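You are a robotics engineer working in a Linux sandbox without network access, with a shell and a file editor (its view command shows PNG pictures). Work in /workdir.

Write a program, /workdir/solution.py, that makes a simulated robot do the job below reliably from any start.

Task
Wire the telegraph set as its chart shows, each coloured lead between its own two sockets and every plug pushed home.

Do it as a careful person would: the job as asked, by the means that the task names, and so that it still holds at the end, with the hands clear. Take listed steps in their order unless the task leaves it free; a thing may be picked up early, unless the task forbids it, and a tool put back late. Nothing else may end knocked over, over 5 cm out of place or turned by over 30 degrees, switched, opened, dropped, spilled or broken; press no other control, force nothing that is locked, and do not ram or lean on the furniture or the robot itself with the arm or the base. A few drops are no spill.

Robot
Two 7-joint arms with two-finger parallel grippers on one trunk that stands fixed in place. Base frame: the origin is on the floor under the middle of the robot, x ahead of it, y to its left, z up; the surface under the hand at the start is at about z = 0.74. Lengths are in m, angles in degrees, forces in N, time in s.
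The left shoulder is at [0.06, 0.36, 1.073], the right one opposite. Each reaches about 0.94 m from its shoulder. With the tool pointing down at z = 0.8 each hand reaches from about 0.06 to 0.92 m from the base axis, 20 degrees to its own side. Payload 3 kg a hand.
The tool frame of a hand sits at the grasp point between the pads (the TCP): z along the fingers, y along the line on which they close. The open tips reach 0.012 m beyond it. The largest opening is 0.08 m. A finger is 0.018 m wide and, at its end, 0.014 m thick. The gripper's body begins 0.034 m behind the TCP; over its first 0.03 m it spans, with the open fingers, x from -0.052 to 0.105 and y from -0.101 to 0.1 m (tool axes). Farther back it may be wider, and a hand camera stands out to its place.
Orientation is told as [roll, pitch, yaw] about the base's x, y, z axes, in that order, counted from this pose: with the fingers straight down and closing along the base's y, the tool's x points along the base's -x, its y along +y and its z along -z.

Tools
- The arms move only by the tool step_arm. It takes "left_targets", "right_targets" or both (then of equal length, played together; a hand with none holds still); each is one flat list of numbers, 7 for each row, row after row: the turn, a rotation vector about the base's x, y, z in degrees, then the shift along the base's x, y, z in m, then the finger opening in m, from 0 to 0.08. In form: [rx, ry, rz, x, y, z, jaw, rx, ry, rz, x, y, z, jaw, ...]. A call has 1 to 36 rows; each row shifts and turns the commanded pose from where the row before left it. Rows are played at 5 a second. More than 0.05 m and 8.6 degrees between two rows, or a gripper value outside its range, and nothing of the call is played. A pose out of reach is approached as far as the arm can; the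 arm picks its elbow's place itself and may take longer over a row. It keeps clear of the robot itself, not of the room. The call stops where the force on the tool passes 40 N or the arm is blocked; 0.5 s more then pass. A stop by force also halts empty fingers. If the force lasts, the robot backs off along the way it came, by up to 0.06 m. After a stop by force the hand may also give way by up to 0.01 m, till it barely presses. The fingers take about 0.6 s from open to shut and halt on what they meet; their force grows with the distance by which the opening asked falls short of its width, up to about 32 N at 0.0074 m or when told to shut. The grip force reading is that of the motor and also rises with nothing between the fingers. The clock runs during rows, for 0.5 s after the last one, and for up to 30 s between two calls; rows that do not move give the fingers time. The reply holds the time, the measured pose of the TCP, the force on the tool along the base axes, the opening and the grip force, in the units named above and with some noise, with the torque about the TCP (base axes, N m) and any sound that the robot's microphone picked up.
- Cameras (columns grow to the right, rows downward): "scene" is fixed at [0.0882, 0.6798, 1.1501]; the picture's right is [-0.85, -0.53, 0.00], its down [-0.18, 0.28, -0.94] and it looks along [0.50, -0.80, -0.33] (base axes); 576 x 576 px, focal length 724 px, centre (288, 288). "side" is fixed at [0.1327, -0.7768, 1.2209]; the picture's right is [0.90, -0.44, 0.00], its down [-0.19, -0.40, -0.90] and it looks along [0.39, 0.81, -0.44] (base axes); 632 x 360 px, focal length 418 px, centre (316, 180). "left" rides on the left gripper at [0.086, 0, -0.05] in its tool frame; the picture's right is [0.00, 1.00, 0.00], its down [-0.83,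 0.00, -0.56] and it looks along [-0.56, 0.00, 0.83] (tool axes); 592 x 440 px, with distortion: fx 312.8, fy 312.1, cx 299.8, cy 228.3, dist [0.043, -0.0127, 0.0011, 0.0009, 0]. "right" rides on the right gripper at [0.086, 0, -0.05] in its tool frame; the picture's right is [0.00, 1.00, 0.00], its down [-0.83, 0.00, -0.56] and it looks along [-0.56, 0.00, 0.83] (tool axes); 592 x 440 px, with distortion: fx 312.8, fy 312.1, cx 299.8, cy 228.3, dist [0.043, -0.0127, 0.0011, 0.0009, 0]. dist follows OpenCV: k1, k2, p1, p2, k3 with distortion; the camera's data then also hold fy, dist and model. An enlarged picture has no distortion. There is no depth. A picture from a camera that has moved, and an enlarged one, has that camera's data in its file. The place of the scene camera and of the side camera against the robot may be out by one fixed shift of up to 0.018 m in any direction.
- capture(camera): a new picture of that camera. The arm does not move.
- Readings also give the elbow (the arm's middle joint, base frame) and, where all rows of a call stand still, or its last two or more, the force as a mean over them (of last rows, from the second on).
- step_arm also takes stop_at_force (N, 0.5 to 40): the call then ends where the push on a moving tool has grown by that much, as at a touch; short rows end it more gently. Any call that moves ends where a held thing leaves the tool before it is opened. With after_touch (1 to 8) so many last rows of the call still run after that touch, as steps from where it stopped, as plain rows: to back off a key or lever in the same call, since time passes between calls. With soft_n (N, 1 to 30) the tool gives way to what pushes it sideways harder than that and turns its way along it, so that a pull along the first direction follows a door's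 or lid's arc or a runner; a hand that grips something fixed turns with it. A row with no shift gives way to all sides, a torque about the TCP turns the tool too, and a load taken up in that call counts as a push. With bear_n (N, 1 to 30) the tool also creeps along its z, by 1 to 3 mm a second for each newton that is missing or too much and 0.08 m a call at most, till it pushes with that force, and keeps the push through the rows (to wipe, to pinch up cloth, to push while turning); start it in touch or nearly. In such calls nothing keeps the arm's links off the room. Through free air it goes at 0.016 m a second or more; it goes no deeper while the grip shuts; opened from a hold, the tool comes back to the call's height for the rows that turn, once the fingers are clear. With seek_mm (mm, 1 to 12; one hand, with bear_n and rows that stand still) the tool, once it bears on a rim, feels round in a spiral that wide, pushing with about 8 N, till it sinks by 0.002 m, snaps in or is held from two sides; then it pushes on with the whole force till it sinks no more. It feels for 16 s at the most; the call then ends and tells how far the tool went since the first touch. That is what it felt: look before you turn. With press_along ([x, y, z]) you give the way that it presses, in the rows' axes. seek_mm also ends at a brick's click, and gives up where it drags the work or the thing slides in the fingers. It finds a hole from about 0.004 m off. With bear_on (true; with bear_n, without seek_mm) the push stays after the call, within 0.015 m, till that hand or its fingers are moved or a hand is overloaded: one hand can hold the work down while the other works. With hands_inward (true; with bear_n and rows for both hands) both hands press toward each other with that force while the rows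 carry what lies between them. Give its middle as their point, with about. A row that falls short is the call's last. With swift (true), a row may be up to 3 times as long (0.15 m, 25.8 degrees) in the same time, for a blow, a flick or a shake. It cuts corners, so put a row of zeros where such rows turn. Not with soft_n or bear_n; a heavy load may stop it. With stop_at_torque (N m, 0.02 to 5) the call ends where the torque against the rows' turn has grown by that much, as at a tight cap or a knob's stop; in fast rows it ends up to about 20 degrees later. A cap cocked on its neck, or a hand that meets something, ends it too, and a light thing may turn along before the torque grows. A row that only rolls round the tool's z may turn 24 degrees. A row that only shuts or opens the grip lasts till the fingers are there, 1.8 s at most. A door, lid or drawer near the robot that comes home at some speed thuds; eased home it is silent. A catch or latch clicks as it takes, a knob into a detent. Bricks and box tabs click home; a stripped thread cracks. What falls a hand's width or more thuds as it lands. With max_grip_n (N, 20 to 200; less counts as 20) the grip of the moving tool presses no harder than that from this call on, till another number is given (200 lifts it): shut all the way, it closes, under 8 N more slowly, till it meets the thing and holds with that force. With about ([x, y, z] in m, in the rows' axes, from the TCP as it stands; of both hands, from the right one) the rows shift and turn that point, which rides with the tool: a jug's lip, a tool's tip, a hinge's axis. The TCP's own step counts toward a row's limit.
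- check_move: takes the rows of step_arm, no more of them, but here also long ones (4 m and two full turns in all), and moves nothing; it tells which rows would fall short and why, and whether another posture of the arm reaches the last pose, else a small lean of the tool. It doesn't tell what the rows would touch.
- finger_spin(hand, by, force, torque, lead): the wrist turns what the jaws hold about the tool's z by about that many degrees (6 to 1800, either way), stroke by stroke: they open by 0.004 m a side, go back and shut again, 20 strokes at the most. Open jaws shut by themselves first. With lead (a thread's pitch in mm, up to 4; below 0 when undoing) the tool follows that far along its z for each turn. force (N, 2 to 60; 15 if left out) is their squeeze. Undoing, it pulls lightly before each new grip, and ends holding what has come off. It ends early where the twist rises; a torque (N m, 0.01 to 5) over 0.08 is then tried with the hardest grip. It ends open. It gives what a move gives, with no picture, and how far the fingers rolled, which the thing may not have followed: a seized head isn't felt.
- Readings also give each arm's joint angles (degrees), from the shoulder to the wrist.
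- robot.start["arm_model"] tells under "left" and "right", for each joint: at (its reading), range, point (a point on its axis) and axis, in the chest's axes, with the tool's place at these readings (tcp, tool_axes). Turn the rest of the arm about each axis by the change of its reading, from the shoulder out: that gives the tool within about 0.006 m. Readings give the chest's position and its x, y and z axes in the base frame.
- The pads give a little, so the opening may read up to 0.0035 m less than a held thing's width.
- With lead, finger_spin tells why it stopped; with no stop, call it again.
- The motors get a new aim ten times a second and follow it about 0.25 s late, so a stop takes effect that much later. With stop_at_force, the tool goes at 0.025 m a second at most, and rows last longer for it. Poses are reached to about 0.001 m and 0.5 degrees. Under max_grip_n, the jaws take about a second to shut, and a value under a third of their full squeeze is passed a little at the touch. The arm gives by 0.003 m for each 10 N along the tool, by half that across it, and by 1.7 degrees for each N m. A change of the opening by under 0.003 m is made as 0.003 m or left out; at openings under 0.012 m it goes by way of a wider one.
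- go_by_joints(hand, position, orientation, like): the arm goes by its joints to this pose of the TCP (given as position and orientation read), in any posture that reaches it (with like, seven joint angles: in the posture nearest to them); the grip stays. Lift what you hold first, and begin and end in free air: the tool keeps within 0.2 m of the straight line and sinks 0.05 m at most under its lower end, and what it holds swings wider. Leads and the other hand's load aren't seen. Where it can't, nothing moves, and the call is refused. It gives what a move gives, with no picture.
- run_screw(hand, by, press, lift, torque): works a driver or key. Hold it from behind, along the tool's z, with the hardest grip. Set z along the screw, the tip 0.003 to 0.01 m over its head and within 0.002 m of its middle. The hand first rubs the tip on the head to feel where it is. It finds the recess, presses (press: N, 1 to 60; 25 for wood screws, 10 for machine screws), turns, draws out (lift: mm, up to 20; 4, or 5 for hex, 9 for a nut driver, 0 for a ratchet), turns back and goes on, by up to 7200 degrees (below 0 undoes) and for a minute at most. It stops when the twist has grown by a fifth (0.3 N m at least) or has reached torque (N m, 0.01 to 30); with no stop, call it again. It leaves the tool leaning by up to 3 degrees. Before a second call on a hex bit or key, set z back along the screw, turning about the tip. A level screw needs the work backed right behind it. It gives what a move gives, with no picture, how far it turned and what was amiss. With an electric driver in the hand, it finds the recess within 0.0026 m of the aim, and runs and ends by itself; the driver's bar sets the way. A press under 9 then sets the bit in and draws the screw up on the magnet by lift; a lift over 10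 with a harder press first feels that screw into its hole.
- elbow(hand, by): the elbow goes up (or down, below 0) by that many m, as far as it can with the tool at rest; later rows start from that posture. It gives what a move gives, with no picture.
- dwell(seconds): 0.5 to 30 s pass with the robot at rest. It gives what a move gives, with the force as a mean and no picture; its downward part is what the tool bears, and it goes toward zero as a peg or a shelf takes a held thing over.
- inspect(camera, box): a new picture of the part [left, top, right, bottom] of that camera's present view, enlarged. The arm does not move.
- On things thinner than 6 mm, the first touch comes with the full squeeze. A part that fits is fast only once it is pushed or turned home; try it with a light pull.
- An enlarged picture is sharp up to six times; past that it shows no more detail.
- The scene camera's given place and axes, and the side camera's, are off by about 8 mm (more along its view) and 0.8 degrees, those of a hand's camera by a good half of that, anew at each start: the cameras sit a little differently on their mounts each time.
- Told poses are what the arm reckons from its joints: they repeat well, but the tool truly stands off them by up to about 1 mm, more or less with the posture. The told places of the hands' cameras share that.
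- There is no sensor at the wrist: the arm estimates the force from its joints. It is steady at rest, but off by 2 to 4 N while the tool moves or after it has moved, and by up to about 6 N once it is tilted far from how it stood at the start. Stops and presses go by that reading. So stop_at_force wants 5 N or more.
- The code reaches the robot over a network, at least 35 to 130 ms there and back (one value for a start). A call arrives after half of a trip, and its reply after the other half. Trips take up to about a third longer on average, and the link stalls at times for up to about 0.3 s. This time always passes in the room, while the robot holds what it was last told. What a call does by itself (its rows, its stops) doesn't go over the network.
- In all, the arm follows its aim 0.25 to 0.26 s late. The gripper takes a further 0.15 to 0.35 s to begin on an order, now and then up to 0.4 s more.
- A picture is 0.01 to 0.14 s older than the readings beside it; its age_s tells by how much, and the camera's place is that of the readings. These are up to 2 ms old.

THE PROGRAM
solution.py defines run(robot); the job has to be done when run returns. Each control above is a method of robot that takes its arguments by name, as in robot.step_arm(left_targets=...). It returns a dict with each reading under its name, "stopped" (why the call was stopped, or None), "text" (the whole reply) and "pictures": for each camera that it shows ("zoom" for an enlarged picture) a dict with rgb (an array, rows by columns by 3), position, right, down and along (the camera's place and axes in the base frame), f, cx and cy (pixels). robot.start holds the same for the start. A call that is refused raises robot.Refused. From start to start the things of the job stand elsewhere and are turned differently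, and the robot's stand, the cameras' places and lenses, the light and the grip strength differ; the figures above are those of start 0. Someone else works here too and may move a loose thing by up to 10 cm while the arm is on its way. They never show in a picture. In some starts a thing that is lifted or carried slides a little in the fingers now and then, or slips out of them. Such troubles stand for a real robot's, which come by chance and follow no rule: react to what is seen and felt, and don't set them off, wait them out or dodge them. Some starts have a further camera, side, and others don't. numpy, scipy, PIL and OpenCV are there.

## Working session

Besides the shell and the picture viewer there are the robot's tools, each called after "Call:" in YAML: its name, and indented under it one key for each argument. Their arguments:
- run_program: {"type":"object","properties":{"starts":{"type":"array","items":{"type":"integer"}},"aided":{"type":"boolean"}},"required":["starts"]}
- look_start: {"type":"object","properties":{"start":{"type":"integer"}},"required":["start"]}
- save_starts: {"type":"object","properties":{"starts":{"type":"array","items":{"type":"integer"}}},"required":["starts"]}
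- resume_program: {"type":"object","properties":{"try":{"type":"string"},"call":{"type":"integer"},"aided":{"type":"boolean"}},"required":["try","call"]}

Start 0 reads:
time: 0.0
left_position: [0.616, 0.1503, 1.0299]
left_orientation: [0.0, 0.0, 0.0]
left_ft_force: [0.1, 0.0, 0.1]
left_torque: [-0.01, 0.03, -0.01]
left_opening: 0.08
left_finger_force: 0.2
left_joint angles: [17.1, 10.1, 3.8, 111.9, -0.8, 58.0, 21.2]
left_elbow: [0.1891, 0.3151, 1.3701]
right_position: [0.604, -0.3291, 1.1089]
right_orientation: [0.0, -0.1, 0.0]
right_ft_force: [0.0, 0.2, -0.3]
right_torque: [0.0, 0.02, -0.02]
right_opening: 0.08
right_finger_force: 0.0
right_joint angles: [2.5, -2.0, 0.8, 115.3, 0.1, 66.6, 3.2]
right_elbow: [0.1311, -0.3559, 1.3921]
chest position: [0.0001, 0.0001, 1.073]
chest axes: [[1.0, -0.0002, 0.0], [0.0002, 1.0, 0.0], [0.0, 0.0, 1.0]]
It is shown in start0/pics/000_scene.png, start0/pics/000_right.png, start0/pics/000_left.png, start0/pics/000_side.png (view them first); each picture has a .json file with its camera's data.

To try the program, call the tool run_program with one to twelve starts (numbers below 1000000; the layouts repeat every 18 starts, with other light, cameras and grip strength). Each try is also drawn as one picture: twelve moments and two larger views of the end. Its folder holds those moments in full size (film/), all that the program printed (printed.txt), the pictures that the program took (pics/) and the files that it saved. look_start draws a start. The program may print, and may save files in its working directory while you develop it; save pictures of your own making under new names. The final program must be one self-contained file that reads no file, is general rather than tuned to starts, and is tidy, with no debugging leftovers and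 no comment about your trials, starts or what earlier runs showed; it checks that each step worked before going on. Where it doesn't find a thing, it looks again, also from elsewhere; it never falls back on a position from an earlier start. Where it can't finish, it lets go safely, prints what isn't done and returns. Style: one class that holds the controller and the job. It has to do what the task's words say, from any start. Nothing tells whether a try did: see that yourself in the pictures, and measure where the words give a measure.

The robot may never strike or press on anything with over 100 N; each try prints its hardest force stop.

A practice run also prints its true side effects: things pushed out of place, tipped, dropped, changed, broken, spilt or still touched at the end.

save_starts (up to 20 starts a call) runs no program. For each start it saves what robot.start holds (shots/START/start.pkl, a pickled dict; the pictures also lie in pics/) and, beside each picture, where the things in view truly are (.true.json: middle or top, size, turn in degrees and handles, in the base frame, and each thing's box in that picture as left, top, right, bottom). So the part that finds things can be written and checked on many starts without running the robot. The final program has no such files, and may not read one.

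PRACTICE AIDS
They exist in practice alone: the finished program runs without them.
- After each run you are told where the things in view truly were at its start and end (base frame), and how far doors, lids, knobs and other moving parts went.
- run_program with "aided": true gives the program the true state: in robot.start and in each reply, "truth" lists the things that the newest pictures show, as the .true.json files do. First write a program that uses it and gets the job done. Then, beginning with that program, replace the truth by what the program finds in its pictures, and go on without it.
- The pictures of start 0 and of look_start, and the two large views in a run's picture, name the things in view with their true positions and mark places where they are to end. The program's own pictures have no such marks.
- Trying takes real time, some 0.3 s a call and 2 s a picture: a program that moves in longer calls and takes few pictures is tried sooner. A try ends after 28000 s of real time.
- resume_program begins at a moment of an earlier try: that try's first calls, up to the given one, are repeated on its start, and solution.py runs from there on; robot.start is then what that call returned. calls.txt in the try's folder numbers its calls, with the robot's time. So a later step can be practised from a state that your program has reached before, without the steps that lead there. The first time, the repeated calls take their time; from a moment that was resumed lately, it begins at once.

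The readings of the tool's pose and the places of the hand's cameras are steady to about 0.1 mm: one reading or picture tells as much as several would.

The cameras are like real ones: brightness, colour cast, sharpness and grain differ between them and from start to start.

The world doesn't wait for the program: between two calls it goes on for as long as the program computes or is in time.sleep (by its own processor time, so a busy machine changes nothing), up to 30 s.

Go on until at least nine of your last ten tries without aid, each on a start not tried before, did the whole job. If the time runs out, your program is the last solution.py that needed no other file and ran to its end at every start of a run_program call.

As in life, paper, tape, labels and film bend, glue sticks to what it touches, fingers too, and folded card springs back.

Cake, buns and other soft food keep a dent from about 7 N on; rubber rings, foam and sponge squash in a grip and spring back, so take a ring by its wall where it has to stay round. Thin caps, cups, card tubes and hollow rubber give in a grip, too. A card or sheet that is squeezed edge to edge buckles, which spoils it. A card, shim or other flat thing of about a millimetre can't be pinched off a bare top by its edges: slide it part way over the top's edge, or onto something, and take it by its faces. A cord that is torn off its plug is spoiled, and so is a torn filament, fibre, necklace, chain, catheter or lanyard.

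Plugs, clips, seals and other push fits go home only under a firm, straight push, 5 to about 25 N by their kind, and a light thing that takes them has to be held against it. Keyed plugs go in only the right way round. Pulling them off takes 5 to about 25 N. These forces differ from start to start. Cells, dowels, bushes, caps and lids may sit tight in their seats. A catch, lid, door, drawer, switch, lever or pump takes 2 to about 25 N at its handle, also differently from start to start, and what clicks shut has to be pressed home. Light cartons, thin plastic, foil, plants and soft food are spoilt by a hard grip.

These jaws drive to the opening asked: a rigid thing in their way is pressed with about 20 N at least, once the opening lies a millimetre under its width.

```bash
cd /workdir; ls -laR . | head -50; for f in start0/pics/*.json; do echo $f; cat $f; echo; done; nproc; free -g; python3 -c "import cv2, numpy, scipy; print(cv2.__version__, numpy.__version__, scipy.__version__)"; pip list 2>/dev/null
```

```text
.:
total 16
drwxr-xr-x  4 agent agent 4096 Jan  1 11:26 .
drwxr-xr-x 22 root  root  4096 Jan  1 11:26 ..
drwxr-xr-x  2 agent agent 4096 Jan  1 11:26 pics
drwxr-xr-x  3 agent agent 4096 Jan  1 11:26 start0

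./pics:
total 8
drwxr-xr-x 2 agent agent 4096 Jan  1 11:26 .
drwxr-xr-x 4 agent agent 4096 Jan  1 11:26 ..

./start0:
total 12
drwxr-xr-x 3 agent agent 4096 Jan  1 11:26 .
drwxr-xr-x 4 agent agent 4096 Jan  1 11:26 ..
drwxr-xr-x 2 agent agent 4096 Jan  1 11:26 pics

./start0/pics:
total 1568
drwxr-xr-x 2 agent agent   4096 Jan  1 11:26 .
drwxr-xr-x 3 agent agent   4096 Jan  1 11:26 ..
-rw-r--r-- 1 agent agent    270 Jan  1  1970 000_left.json
-rw-r--r-- 1 agent agent 366117 Jan  1  1970 000_left.png
-rw-r--r-- 1 agent agent    272 Jan  1  1970 000_right.json
-rw-r--r-- 1 agent agent 320187 Jan  1  1970 000_right.png
-rw-r--r-- 1 agent agent    198 Jan  1  1970 000_scene.json
-rw-r--r-- 1 agent agent 487588 Jan  1  1970 000_scene.png
-rw-r--r-- 1 agent agent    198 Jan  1  1970 000_side.json
-rw-r--r-- 1 agent agent 396351 Jan  1  1970 000_side.png
start0/pics/000_left.json
{"position": [0.5303, 0.1503, 1.0804], "right": [-0.0002, 1.0, 0.0002], "down": [0.8267, -0.0, 0.5627], "along": [0.5627, 0.0003, -0.8267], "f": 312.8, "cx": 299.8, "cy": 228.3, "fy": 312.1, "dist": [0.043, -0.0127, 0.0011, 0.0009, 0], "model": "radial", "age_s": 0.045}
start0/pics/000_right.json
{"position": [0.517, -0.3292, 1.1586], "right": [-0.0009, 1.0, 0.0013], "down": [0.8263, 0.0001, 0.5633], "along": [0.5633, 0.0015, -0.8263], "f": 312.8, "cx": 299.8, "cy": 228.3, "fy": 312.1, "dist": [0.043, -0.0127, 0.0011, 0.0009, 0], "model": "radial", "age_s": 0.026}
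start0/pics/000_scene.json
{"position": [0.0882, 0.6798, 1.1501], "right": [-0.8496, -0.5274, 0.0], "down": [-0.1756, 0.2828, -0.943], "along": [0.4973, -0.8011, -0.3329], "f": 724.3, "cx": 288.0, "cy": 288.0, "age_s": 0.033}
start0/pics/000_side.json
{"position": [0.1327, -0.7768, 1.2209], "right": [0.8985, -0.439, 0.0], "down": [-0.1931, -0.3951, -0.8981], "along": [0.3943, 0.8069, -0.4398], "f": 418.1, "cx": 316.0, "cy": 180.0, "age_s": 0.022}
2
               total        used        free      shared  buff/cache   available
Mem:               3           0           3           0           0           3
Swap:              0           0           0
4.12.0 2.3.5 1.16.1
```

View /workdir/start0/pics/000_scene.png

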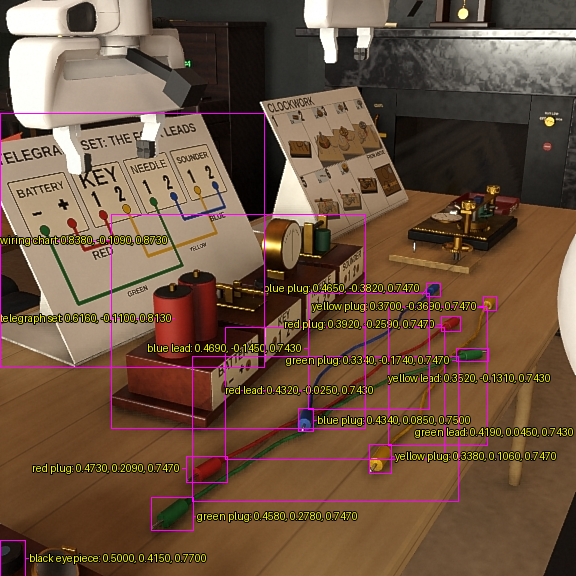

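View /workdir/start0/pics/000_right.png

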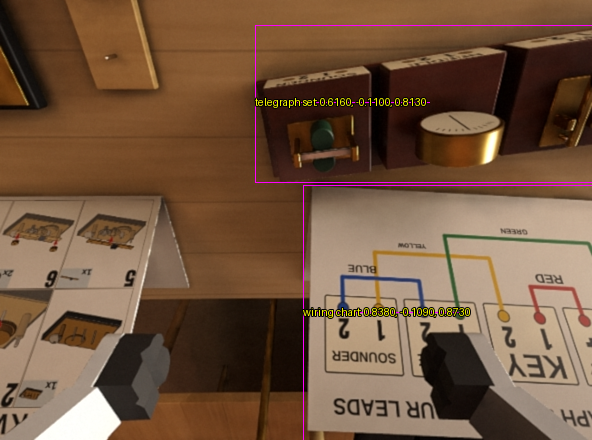

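View /workdir/start0/pics/000_left.png

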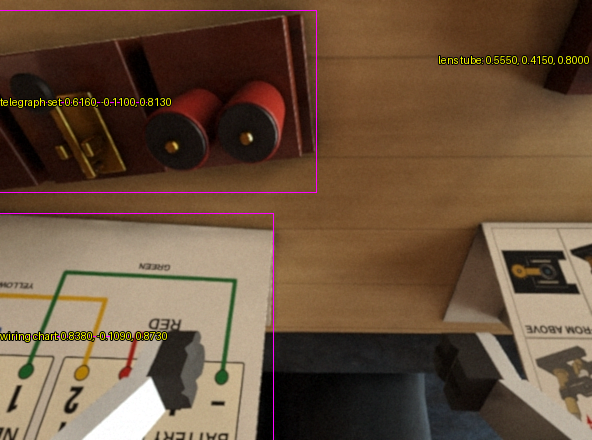

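View /workdir/start0/pics/000_side.png

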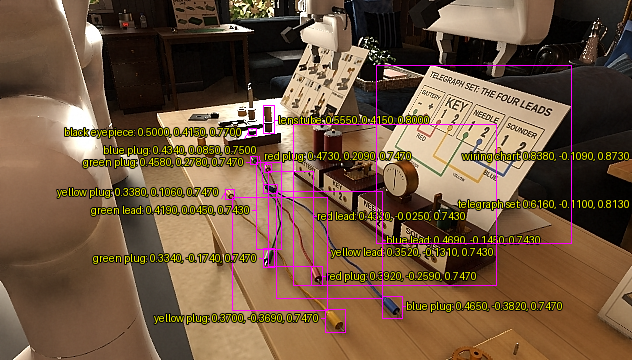

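Call:
save_starts:
  starts: [0,1,2,3,4,5,6,7,8,9,10,11,12,13,14,15,16,17]

```text
shots/0: start.pkl, pics/000_scene.true.json, pics/000_right.true.json, pics/000_left.true.json, pics/000_side.true.json
shots/1: start.pkl, pics/000_scene.true.json, pics/000_right.true.json, pics/000_left.true.json, pics/000_side.true.json
shots/2: start.pkl, pics/000_scene.true.json, pics/000_right.true.json, pics/000_left.true.json, pics/000_side.true.json
shots/3: start.pkl, pics/000_scene.true.json, pics/000_right.true.json, pics/000_left.true.json, pics/000_side.true.json
shots/4: start.pkl, pics/000_scene.true.json, pics/000_right.true.json, pics/000_left.true.json, pics/000_side.true.json
shots/5: start.pkl, pics/000_scene.true.json, pics/000_right.true.json, pics/000_left.true.json, pics/000_side.true.json
shots/6: start.pkl, pics/000_scene.true.json, pics/000_right.true.json, pics/000_left.true.json, pics/000_side.true.json
shots/7: start.pkl, pics/000_scene.true.json, pics/000_right.true.json, pics/000_left.true.json, pics/000_side.true.json
shots/8: start.pkl, pics/000_scene.true.json, pics/000_right.true.json, pics/000_left.true.json, pics/000_side.true.json
shots/9: start.pkl, pics/000_scene.true.json, pics/000_right.true.json, pics/000_left.true.json, pics/000_side.true.json
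shots/10: start.pkl, pics/000_scene.true.json, pics/000_right.true.json, pics/000_left.true.json, pics/000_side.true.json
shots/11: start.pkl, pics/000_scene.true.json, pics/000_right.true.json, pics/000_left.true.json, pics/000_side.true.json
shots/12: start.pkl, pics/000_scene.true.json, pics/000_right.true.json, pics/000_left.true.json, pics/000_side.true.json
shots/13: start.pkl, pics/000_scene.true.json, pics/000_right.true.json, pics/000_left.true.json, pics/000_side.true.json
shots/14: start.pkl, pics/000_scene.true.json, pics/000_right.true.json, pics/000_left.true.json, pics/000_side.true.json
shots/15: start.pkl, pics/000_scene.true.json, pics/000_right.true.json, pics/000_left.true.json, pics/000_side.true.json
shots/16: start.pkl, pics/000_scene.true.json, pics/000_right.true.json, pics/000_left.true.json, pics/000_side.true.json
shots/17: start.pkl, pics/000_scene.true.json, pics/000_right.true.json, pics/000_left.true.json, pics/000_side.true.json
```

```bash
cd /workdir; ls -R shots/0; for f in shots/0/pics/*.true.json; do echo $f; cat $f; echo; done; python3 -c "
import pickle
s=pickle.load(open('shots/0/start.pkl','rb'))
for k,v in s.items():
    if k=='pictures':
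        for c,p in v.items(): print(c,{a:(b if a!='rgb' else b.shape) for a,b in p.items()})
    else: print(k,':',v)
"
```

```text
shots/0:
pics
start.pkl

shots/0/pics:
000_left.json
000_left.png
000_left.true.json
000_right.json
000_right.png
000_right.true.json
000_scene.json
000_scene.png
000_scene.true.json
000_side.json
000_side.png
000_side.true.json
shots/0/pics/000_left.true.json
{"time_s": 0.0, "things": [{"name": "red lead", "centre": [0.432, -0.025, 0.743], "corners": [[0.469, 0.186, 0.747], [0.469, 0.186, 0.747], [0.396, -0.237, 0.747], [0.396, -0.237, 0.747]], "top_z": 0.747}, {"name": "red plug", "centre": [0.473, 0.209, 0.747], "size": [0.014, 0.014, 0.05], "yaw": -9.0, "tilt": 90, "foot_top_z": [0.739, 0.755]}, {"name": "red plug", "centre": [0.392, -0.259, 0.747], "size": [0.014, 0.014, 0.05], "yaw": 170.0, "tilt": 90, "foot_top_z": [0.739, 0.755]}, {"name": "yellow lead", "centre": [0.352, -0.131, 0.743], "corners": [[0.369, -0.346, 0.747], [0.339, 0.083, 0.747], [0.339, 0.083, 0.747], [0.369, -0.346, 0.747]], "top_z": 0.747}, {"name": "yellow plug", "centre": [0.338, 0.106, 0.747], "size": [0.014, 0.014, 0.05], "yaw": 4.0, "tilt": 90, "foot_top_z": [0.739, 0.755]}, {"name": "yellow plug", "centre": [0.37, -0.369, 0.747], "size": [0.014, 0.014, 0.05], "yaw": -176.0, "tilt": 90, "foot_top_z": [0.739, 0.755]}, {"name": "blue lead", "centre": [0.469, -0.145, 0.743], "corners": [[0.465, -0.359, 0.747], [0.443, 0.064, 0.748], [0.443, 0.064, 0.748], [0.465, -0.359, 0.747]], "top_z": 0.748}, {"name": "blue plug", "centre": [0.434, 0.085, 0.75], "size": [0.014, 0.014, 0.05], "yaw": 22.0, "tilt": 95, "foot_top_z": [0.74, 0.76]}, {"name": "blue plug", "centre": [0.465, -0.382, 0.747], "size": [0.014, 0.014, 0.05], "yaw": -179.0, "tilt": 90, "foot_top_z": [0.739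, 0.755]}, {"name": "green lead", "centre": [0.419, 0.045, 0.743], "corners": [[0.456, 0.256, 0.747], [0.456, 0.256, 0.747], [0.347, -0.155, 0.747], [0.347, -0.155, 0.747]], "top_z": 0.747}, {"name": "green plug", "centre": [0.458, 0.278, 0.747], "size": [0.014, 0.014, 0.05], "yaw": -3.0, "tilt": 90, "foot_top_z": [0.739, 0.755]}, {"name": "green plug", "centre": [0.334, -0.174, 0.747], "size": [0.014, 0.014, 0.05], "yaw": 147.0, "tilt": 89, "foot_top_z": [0.739, 0.755]}, {"name": "lens tube", "centre": [0.555, 0.415, 0.8], "size": [0.034, 0.034, 0.111], "yaw": -90.0, "tilt": 0, "foot_top_z": [0.745, 0.856], "box": [601, 46, 613, 74]}, {"name": "telegraph set", "centre": [0.616, -0.11, 0.813], "size": [0.53, 0.125, 0.147], "yaw": -83.0, "tilt": 0, "foot_top_z": [0.74, 0.887], "box": [-12, 10, 316, 192]}, {"name": "black eyepiece", "centre": [0.5, 0.415, 0.77], "size": [0.027, 0.027, 0.033], "yaw": -90.0, "tilt": 0, "foot_top_z": [0.754, 0.787]}, {"name": "wiring chart", "centre": [0.838, -0.109, 0.873], "size": [0.42, 0.193, 0.265], "yaw": -94.0, "tilt": 0, "foot_top_z": [0.74, 1.005], "box": [-13, 213, 273, 463]}]}
shots/0/pics/000_right.true.json
{"time_s": 0.0, "things": [{"name": "red lead", "centre": [0.432, -0.025, 0.743], "corners": [[0.469, 0.186, 0.747], [0.469, 0.186, 0.747], [0.396, -0.237, 0.747], [0.396, -0.237, 0.747]], "top_z": 0.747}, {"name": "red plug", "centre": [0.473, 0.209, 0.747], "size": [0.014, 0.014, 0.05], "yaw": -9.0, "tilt": 90, "foot_top_z": [0.739, 0.755]}, {"name": "red plug", "centre": [0.392, -0.259, 0.747], "size": [0.014, 0.014, 0.05], "yaw": 170.0, "tilt": 90, "foot_top_z": [0.739, 0.755]}, {"name": "yellow lead", "centre": [0.352, -0.131, 0.743], "corners": [[0.369, -0.346, 0.747], [0.339, 0.083, 0.747], [0.339, 0.083, 0.747], [0.369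, -0.346, 0.747]], "top_z": 0.747}, {"name": "yellow plug", "centre": [0.338, 0.106, 0.747], "size": [0.014, 0.014, 0.05], "yaw": 4.0, "tilt": 90, "foot_top_z": [0.739, 0.755]}, {"name": "yellow plug", "centre": [0.37, -0.369, 0.747], "size": [0.014, 0.014, 0.05], "yaw": -176.0, "tilt": 90, "foot_top_z": [0.739, 0.755]}, {"name": "blue lead", "centre": [0.469, -0.145, 0.743], "corners": [[0.465, -0.359, 0.747], [0.443, 0.064, 0.748], [0.443, 0.064, 0.748], [0.465, -0.359, 0.747]], "top_z": 0.748}, {"name": "blue plug", "centre": [0.434, 0.085, 0.75], "size": [0.014, 0.014, 0.05], "yaw": 22.0, "tilt": 95, "foot_top_z": [0.74, 0.76]}, {"name": "blue plug", "centre": [0.465, -0.382, 0.747], "size": [0.014, 0.014, 0.05], "yaw": -179.0, "tilt": 90, "foot_top_z": [0.739, 0.755]}, {"name": "green lead", "centre": [0.419, 0.045, 0.743], "corners": [[0.456, 0.256, 0.747], [0.456, 0.256, 0.747], [0.347, -0.155, 0.747], [0.347, -0.155, 0.747]], "top_z": 0.747}, {"name": "green plug", "centre": [0.458, 0.278, 0.747], "size": [0.014, 0.014, 0.05], "yaw": -3.0, "tilt": 90, "foot_top_z": [0.739, 0.755]}, {"name": "green plug", "centre": [0.334, -0.174, 0.747], "size": [0.014, 0.014, 0.05], "yaw": 147.0, "tilt": 89, "foot_top_z": [0.739, 0.755]}, {"name": "lens tube", "centre": [0.555, 0.415, 0.8], "size": [0.034, 0.034, 0.111], "yaw": -90.0, "tilt": 0, "foot_top_z": [0.745, 0.856]}, {"name": "telegraph set", "centre": [0.616, -0.11, 0.813], "size": [0.53, 0.125, 0.147], "yaw": -83.0, "tilt": 0, "foot_top_z": [0.74, 0.887], "box": [255, 25, 613, 182]}, {"name": "black eyepiece", "centre": [0.5, 0.415, 0.77], "size": [0.027, 0.027, 0.033], "yaw": -90.0, "tilt": 0, "foot_top_z": [0.754, 0.787]}, {"name": "wiring chart", "centre": [0.838, -0.109, 0.873], "size": [0.42, 0.193, 0.265], "yaw":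 -94.0, "tilt": 0, "foot_top_z": [0.74, 1.005], "box": [303, 185, 614, 445]}]}
shots/0/pics/000_scene.true.json
{"time_s": 0.0, "things": [{"name": "red lead", "centre": [0.432, -0.025, 0.743], "corners": [[0.469, 0.186, 0.747], [0.469, 0.186, 0.747], [0.396, -0.237, 0.747], [0.396, -0.237, 0.747]], "top_z": 0.747, "box": [225, 327, 444, 459]}, {"name": "red plug", "centre": [0.473, 0.209, 0.747], "size": [0.014, 0.014, 0.05], "yaw": -9.0, "tilt": 90, "foot_top_z": [0.739, 0.755], "box": [186, 456, 227, 482]}, {"name": "red plug", "centre": [0.392, -0.259, 0.747], "size": [0.014, 0.014, 0.05], "yaw": 170.0, "tilt": 90, "foot_top_z": [0.739, 0.755], "box": [441, 316, 460, 331]}, {"name": "yellow lead", "centre": [0.352, -0.131, 0.743], "corners": [[0.369, -0.346, 0.747], [0.339, 0.083, 0.747], [0.339, 0.083, 0.747], [0.369, -0.346, 0.747]], "top_z": 0.747, "box": [388, 307, 487, 445]}, {"name": "yellow plug", "centre": [0.338, 0.106, 0.747], "size": [0.014, 0.014, 0.05], "yaw": 4.0, "tilt": 90, "foot_top_z": [0.739, 0.755], "box": [369, 444, 391, 473]}, {"name": "yellow plug", "centre": [0.37, -0.369, 0.747], "size": [0.014, 0.014, 0.05], "yaw": -176.0, "tilt": 90, "foot_top_z": [0.739, 0.755], "box": [483, 296, 496, 310]}, {"name": "blue lead", "centre": [0.469, -0.145, 0.743], "corners": [[0.465, -0.359, 0.747], [0.443, 0.064, 0.748], [0.443, 0.064, 0.748], [0.465, -0.359, 0.747]], "top_z": 0.748, "box": [308, 293, 429, 409]}, {"name": "blue plug", "centre": [0.434, 0.085, 0.75], "size": [0.014, 0.014, 0.05], "yaw": 22.0, "tilt": 95, "foot_top_z": [0.74, 0.76], "box": [298, 408, 313, 431]}, {"name": "blue plug", "centre": [0.465, -0.382, 0.747], "size": [0.014, 0.014, 0.05], "yaw": -179.0, "tilt": 90, "foot_top_z": [0.739, 0.755], "box": [426, 283, 440, 296]}, {"name":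 "green lead", "centre": [0.419, 0.045, 0.743], "corners": [[0.456, 0.256, 0.747], [0.456, 0.256, 0.747], [0.347, -0.155, 0.747], [0.347, -0.155, 0.747]], "top_z": 0.747, "box": [192, 356, 458, 501]}, {"name": "green plug", "centre": [0.458, 0.278, 0.747], "size": [0.014, 0.014, 0.05], "yaw": -3.0, "tilt": 90, "foot_top_z": [0.739, 0.755], "box": [151, 497, 193, 530]}, {"name": "green plug", "centre": [0.334, -0.174, 0.747], "size": [0.014, 0.014, 0.05], "yaw": 147.0, "tilt": 89, "foot_top_z": [0.739, 0.755], "box": [456, 348, 488, 361]}, {"name": "lens tube", "centre": [0.555, 0.415, 0.8], "size": [0.034, 0.034, 0.111], "yaw": -90.0, "tilt": 0, "foot_top_z": [0.745, 0.856]}, {"name": "telegraph set", "centre": [0.616, -0.11, 0.813], "size": [0.53, 0.125, 0.147], "yaw": -83.0, "tilt": 0, "foot_top_z": [0.74, 0.887], "box": [111, 214, 365, 428]}, {"name": "black eyepiece", "centre": [0.5, 0.415, 0.77], "size": [0.027, 0.027, 0.033], "yaw": -90.0, "tilt": 0, "foot_top_z": [0.754, 0.787], "box": [0, 540, 25, 576]}, {"name": "wiring chart", "centre": [0.838, -0.109, 0.873], "size": [0.42, 0.193, 0.265], "yaw": -94.0, "tilt": 0, "foot_top_z": [0.74, 1.005], "box": [0, 113, 264, 367]}]}
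shots/0/pics/000_side.true.json
{"time_s": 0.0, "things": [{"name": "red lead", "centre": [0.432, -0.025, 0.743], "corners": [[0.469, 0.186, 0.747], [0.469, 0.186, 0.747], [0.396, -0.237, 0.747], [0.396, -0.237, 0.747]], "top_z": 0.747, "box": [268, 171, 313, 266]}, {"name": "red plug", "centre": [0.473, 0.209, 0.747], "size": [0.014, 0.014, 0.05], "yaw": -9.0, "tilt": 90, "foot_top_z": [0.739, 0.755], "box": [264, 164, 271, 172]}, {"name": "red plug", "centre": [0.392, -0.259, 0.747], "size": [0.014, 0.014, 0.05], "yaw": 170.0, "tilt": 90, "foot_top_z": [0.739, 0.755], "box": [311, 266, 322, 285]}, {"name": "yellow lead", "centre": [0.352, -0.131, 0.743], "corners": [[0.369, -0.346, 0.747], [0.339, 0.083, 0.747], [0.339, 0.083, 0.747], [0.369, -0.346, 0.747]], "top_z": 0.747, "box": [232, 197, 327, 310]}, {"name": "yellow plug", "centre": [0.338, 0.106, 0.747], "size": [0.014, 0.014, 0.05], "yaw": 4.0, "tilt": 90, "foot_top_z": [0.739, 0.755], "box": [225, 189, 234, 199]}, {"name": "yellow plug", "centre": [0.37, -0.369, 0.747], "size": [0.014, 0.014, 0.05], "yaw": -176.0, "tilt": 90, "foot_top_z": [0.739, 0.755], "box": [325, 309, 345, 332]}, {"name": "blue lead", "centre": [0.469, -0.145, 0.743], "corners": [[0.465, -0.359, 0.747], [0.443, 0.064, 0.748], [0.443, 0.064, 0.748], [0.465, -0.359, 0.747]], "top_z": 0.748, "box": [276, 191, 382, 298]}, {"name": "blue plug", "centre": [0.434, 0.085, 0.75], "size": [0.014, 0.014, 0.05], "yaw": 22.0, "tilt": 95, "foot_top_z": [0.74, 0.76], "box": [263, 184, 277, 193]}, {"name": "blue plug", "centre": [0.465, -0.382, 0.747], "size": [0.014, 0.014, 0.05], "yaw": -179.0, "tilt": 90, "foot_top_z": [0.739, 0.755], "box": [382, 296, 402, 318]}, {"name": "green lead", "centre": [0.419, 0.045, 0.743], "corners": [[0.456, 0.256, 0.747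], [0.456, 0.256, 0.747], [0.347, -0.155, 0.747], [0.347, -0.155, 0.747]], "top_z": 0.747, "box": [256, 162, 281, 249]}, {"name": "green plug", "centre": [0.458, 0.278, 0.747], "size": [0.014, 0.014, 0.05], "yaw": -3.0, "tilt": 90, "foot_top_z": [0.739, 0.755], "box": [250, 156, 257, 164]}, {"name": "green plug", "centre": [0.334, -0.174, 0.747], "size": [0.014, 0.014, 0.05], "yaw": 147.0, "tilt": 89, "foot_top_z": [0.739, 0.755], "box": [263, 248, 274, 267]}, {"name": "lens tube", "centre": [0.555, 0.415, 0.8], "size": [0.034, 0.034, 0.111], "yaw": -90.0, "tilt": 0, "foot_top_z": [0.745, 0.856], "box": [263, 105, 274, 133]}, {"name": "telegraph set", "centre": [0.616, -0.11, 0.813], "size": [0.53, 0.125, 0.147], "yaw": -83.0, "tilt": 0, "foot_top_z": [0.74, 0.887], "box": [293, 124, 496, 285]}, {"name": "black eyepiece", "centre": [0.5, 0.415, 0.77], "size": [0.027, 0.027, 0.033], "yaw": -90.0, "tilt": 0, "foot_top_z": [0.754, 0.787], "box": [248, 128, 256, 135]}, {"name": "wiring chart", "centre": [0.838, -0.109, 0.873], "size": [0.42, 0.193, 0.265], "yaw": -94.0, "tilt": 0, "foot_top_z": [0.74, 1.005], "box": [376, 65, 571, 243]}]}
stopped : None
text : time: 0.0
left_position: [0.616, 0.1503, 1.0299]
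left_orientation: [0.0, 0.0, 0.0]
left_ft_force: [0.1, 0.0, 0.1]
left_torque: [-0.01, 0.03, -0.01]
left_opening: 0.08
left_finger_force: 0.2
left_joint angles: [17.1, 10.1, 3.8, 111.9, -0.8, 58.0, 21.2]
left_elbow: [0.1891, 0.3151, 1.3701]
right_position: [0.604, -0.3291, 1.1089]
right_orientation: [0.0, -0.1, 0.0]
right_ft_force: [0.0, 0.2, -0.3]
right_torque: [0.0, 0.02, -0.02]
right_opening: 0.08
right_finger_force: 0.0
right_joint angles: [2.5, -2.0, 0.8, 115.3, 0.1, 66.6, 3.2]
right_elbow: [0.1311, -0.3559, 1.3921]
chest position: [0.0001, 0.0001, 1.073]
chest axes: [[1.0, -0.0002, 0.0], [0.0002, 1.0, 0.0], [0.0, 0.0, 1.0]]
time : 0.0
left_position : [0.616, 0.1503, 1.0299]
left_orientation : [0.0, 0.0, 0.0]
left_ft_force : [0.1, 0.0, 0.1]
left_torque : [-0.01, 0.03, -0.01]
left_opening : 0.08
left_finger_force : 0.2
left_joint angles : [17.1, 10.1, 3.8, 111.9, -0.8, 58.0, 21.2]
left_elbow : [0.1891, 0.3151, 1.3701]
right_position : [0.604, -0.3291, 1.1089]
right_orientation : [0.0, -0.1, 0.0]
right_ft_force : [0.0, 0.2, -0.3]
right_torque : [0.0, 0.02, -0.02]
right_opening : 0.08
right_finger_force : 0.0
right_joint angles : [2.5, -2.0, 0.8, 115.3, 0.1, 66.6, 3.2]
right_elbow : [0.1311, -0.3559, 1.3921]
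chest position : [0.0001, 0.0001, 1.073]
chest axes : [[1.0, -0.0002, 0.0], [0.0002, 1.0, 0.0], [0.0, 0.0, 1.0]]
scene {'position': array([0.0882, 0.6798, 1.1501]), 'right': array([-0.8496, -0.5274,  0.    ]), 'down': array([-0.1756,  0.2828, -0.943 ]), 'along': array([ 0.4973, -0.8011, -0.3329]), 'f': 724.3, 'cx': 288.0, 'cy': 288.0, 'age_s': 0.033, 'rgb': (576, 576, 3)}
right {'position': array([ 0.517 , -0.3292,  1.1586]), 'right': array([-9.0e-04,  1.0e+00,  1.3e-03]), 'down': array([8.263e-01, 1.000e-04, 5.633e-01]), 'along': array([ 0.5633,  0.0015, -0.8263]), 'f': 312.8, 'cx': 299.8, 'cy': 228.3, 'fy': 312.1, 'dist': array([ 0.043 , -0.0127,  0.0011,  0.0009,  0.    ]), 'model': 'radial', 'age_s': 0.026, 'rgb': (440, 592, 3)}
left {'position': array([0.5303, 0.1503, 1.0804]), 'right': array([-2.e-04,  1.e+00,  2.e-04]), 'down': array([ 0.8267, -0.    ,  0.5627]), 'along': array([ 5.627e-01,  3.000e-04, -8.267e-01]), 'f': 312.8, 'cx': 299.8, 'cy': 228.3, 'fy': 312.1, 'dist': array([ 0.043 , -0.0127,  0.0011,  0.0009,  0.    ]), 'model': 'radial', 'age_s': 0.045, 'rgb': (440, 592, 3)}
side {'position': array([ 0.1327, -0.7768,  1.2209]), 'right': array([ 0.8985, -0.439 ,  0.    ]), 'down': array([-0.1931, -0.3951, -0.8981]), 'along': array([ 0.3943,  0.8069, -0.4398]), 'f': 418.1, 'cx': 316.0, 'cy': 180.0, 'age_s': 0.022, 'rgb': (360, 632, 3)}
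arm_model : {'left': {'at': [17.07, 10.06, 3.77, 111.89, -0.76, 58.05, 21.15], 'range': [[-164.0, 164.0], [-99.0, 99.0], [-164.0, 164.0], [6.0, 174.0], [-164.0, 164.0], [-33.0, 179.0], [-209.0, 119.0]], 'point': [[0.06, 0.36, 0.0], [0.06, 0.36, 0.0], [0.1128, 0.3438, 0.3111], [0.1886, 0.3148, 0.2968], [0.5336, 0.1823, 0.1637], [0.5336, 0.1823, 0.1637], [0.6157, 0.1504, 0.0568]], 'axis': [[0.0, 0.0, -1.0], [0.2935, 0.956, 0.0], [-0.1669, 0.0512, -0.9846], [0.3548, 0.9349, -0.0115], [-0.7914, 0.3068, 0.5288], [0.3613, 0.9324, -0.0003], [-0.0004, 0.0005, 1.0]], 'slides': [False, False, False, False, False, False, False], 'tcp': [0.6158, 0.1504, -0.0432], 'tool_axes': [[-1.0, 0.0005, -0.0004], [0.0005, 1.0, -0.0005], [0.0004, -0.0005, -1.0]]}, 'right': {'at': [2.48, -2.01, 0.77, 115.29, 0.06, 66.62, 3.24], 'range': [[-164.0, 164.0], [-99.0, 99.0], [-164.0, 164.0], [6.0, 174.0], [-164.0, 164.0], [-33.0, 179.0], [-209.0, 119.0]], 'point': [[0.06, -0.36, 0.0], [0.06, -0.36, 0.0], [0.0489, -0.3605, 0.3158], [0.1312, -0.3558, 0.3187], [0.516, -0.3339, 0.2427], [0.516, -0.3339, 0.2427], [0.604, -0.3289, 0.1359]], 'axis': [[0.0, 0.0, 1.0], [-0.0433, 0.9991, 0.0], [-0.035, -0.0015, 0.9994], [-0.0568, 0.9984, -0.0005], [0.9171, 0.052, -0.3952], [-0.0564, 0.9984, 0.0005], [0.0017, 0.0006, -1.0]], 'slides': [False, False, False, False, False, False, False], 'tcp': [0.6042, -0.3289, 0.0359], 'tool_axes': [[-1.0, 0.0001, -0.0017], [0.0001, 1.0, 0.0006], [0.0017, 0.0006, -1.0]]}}
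```

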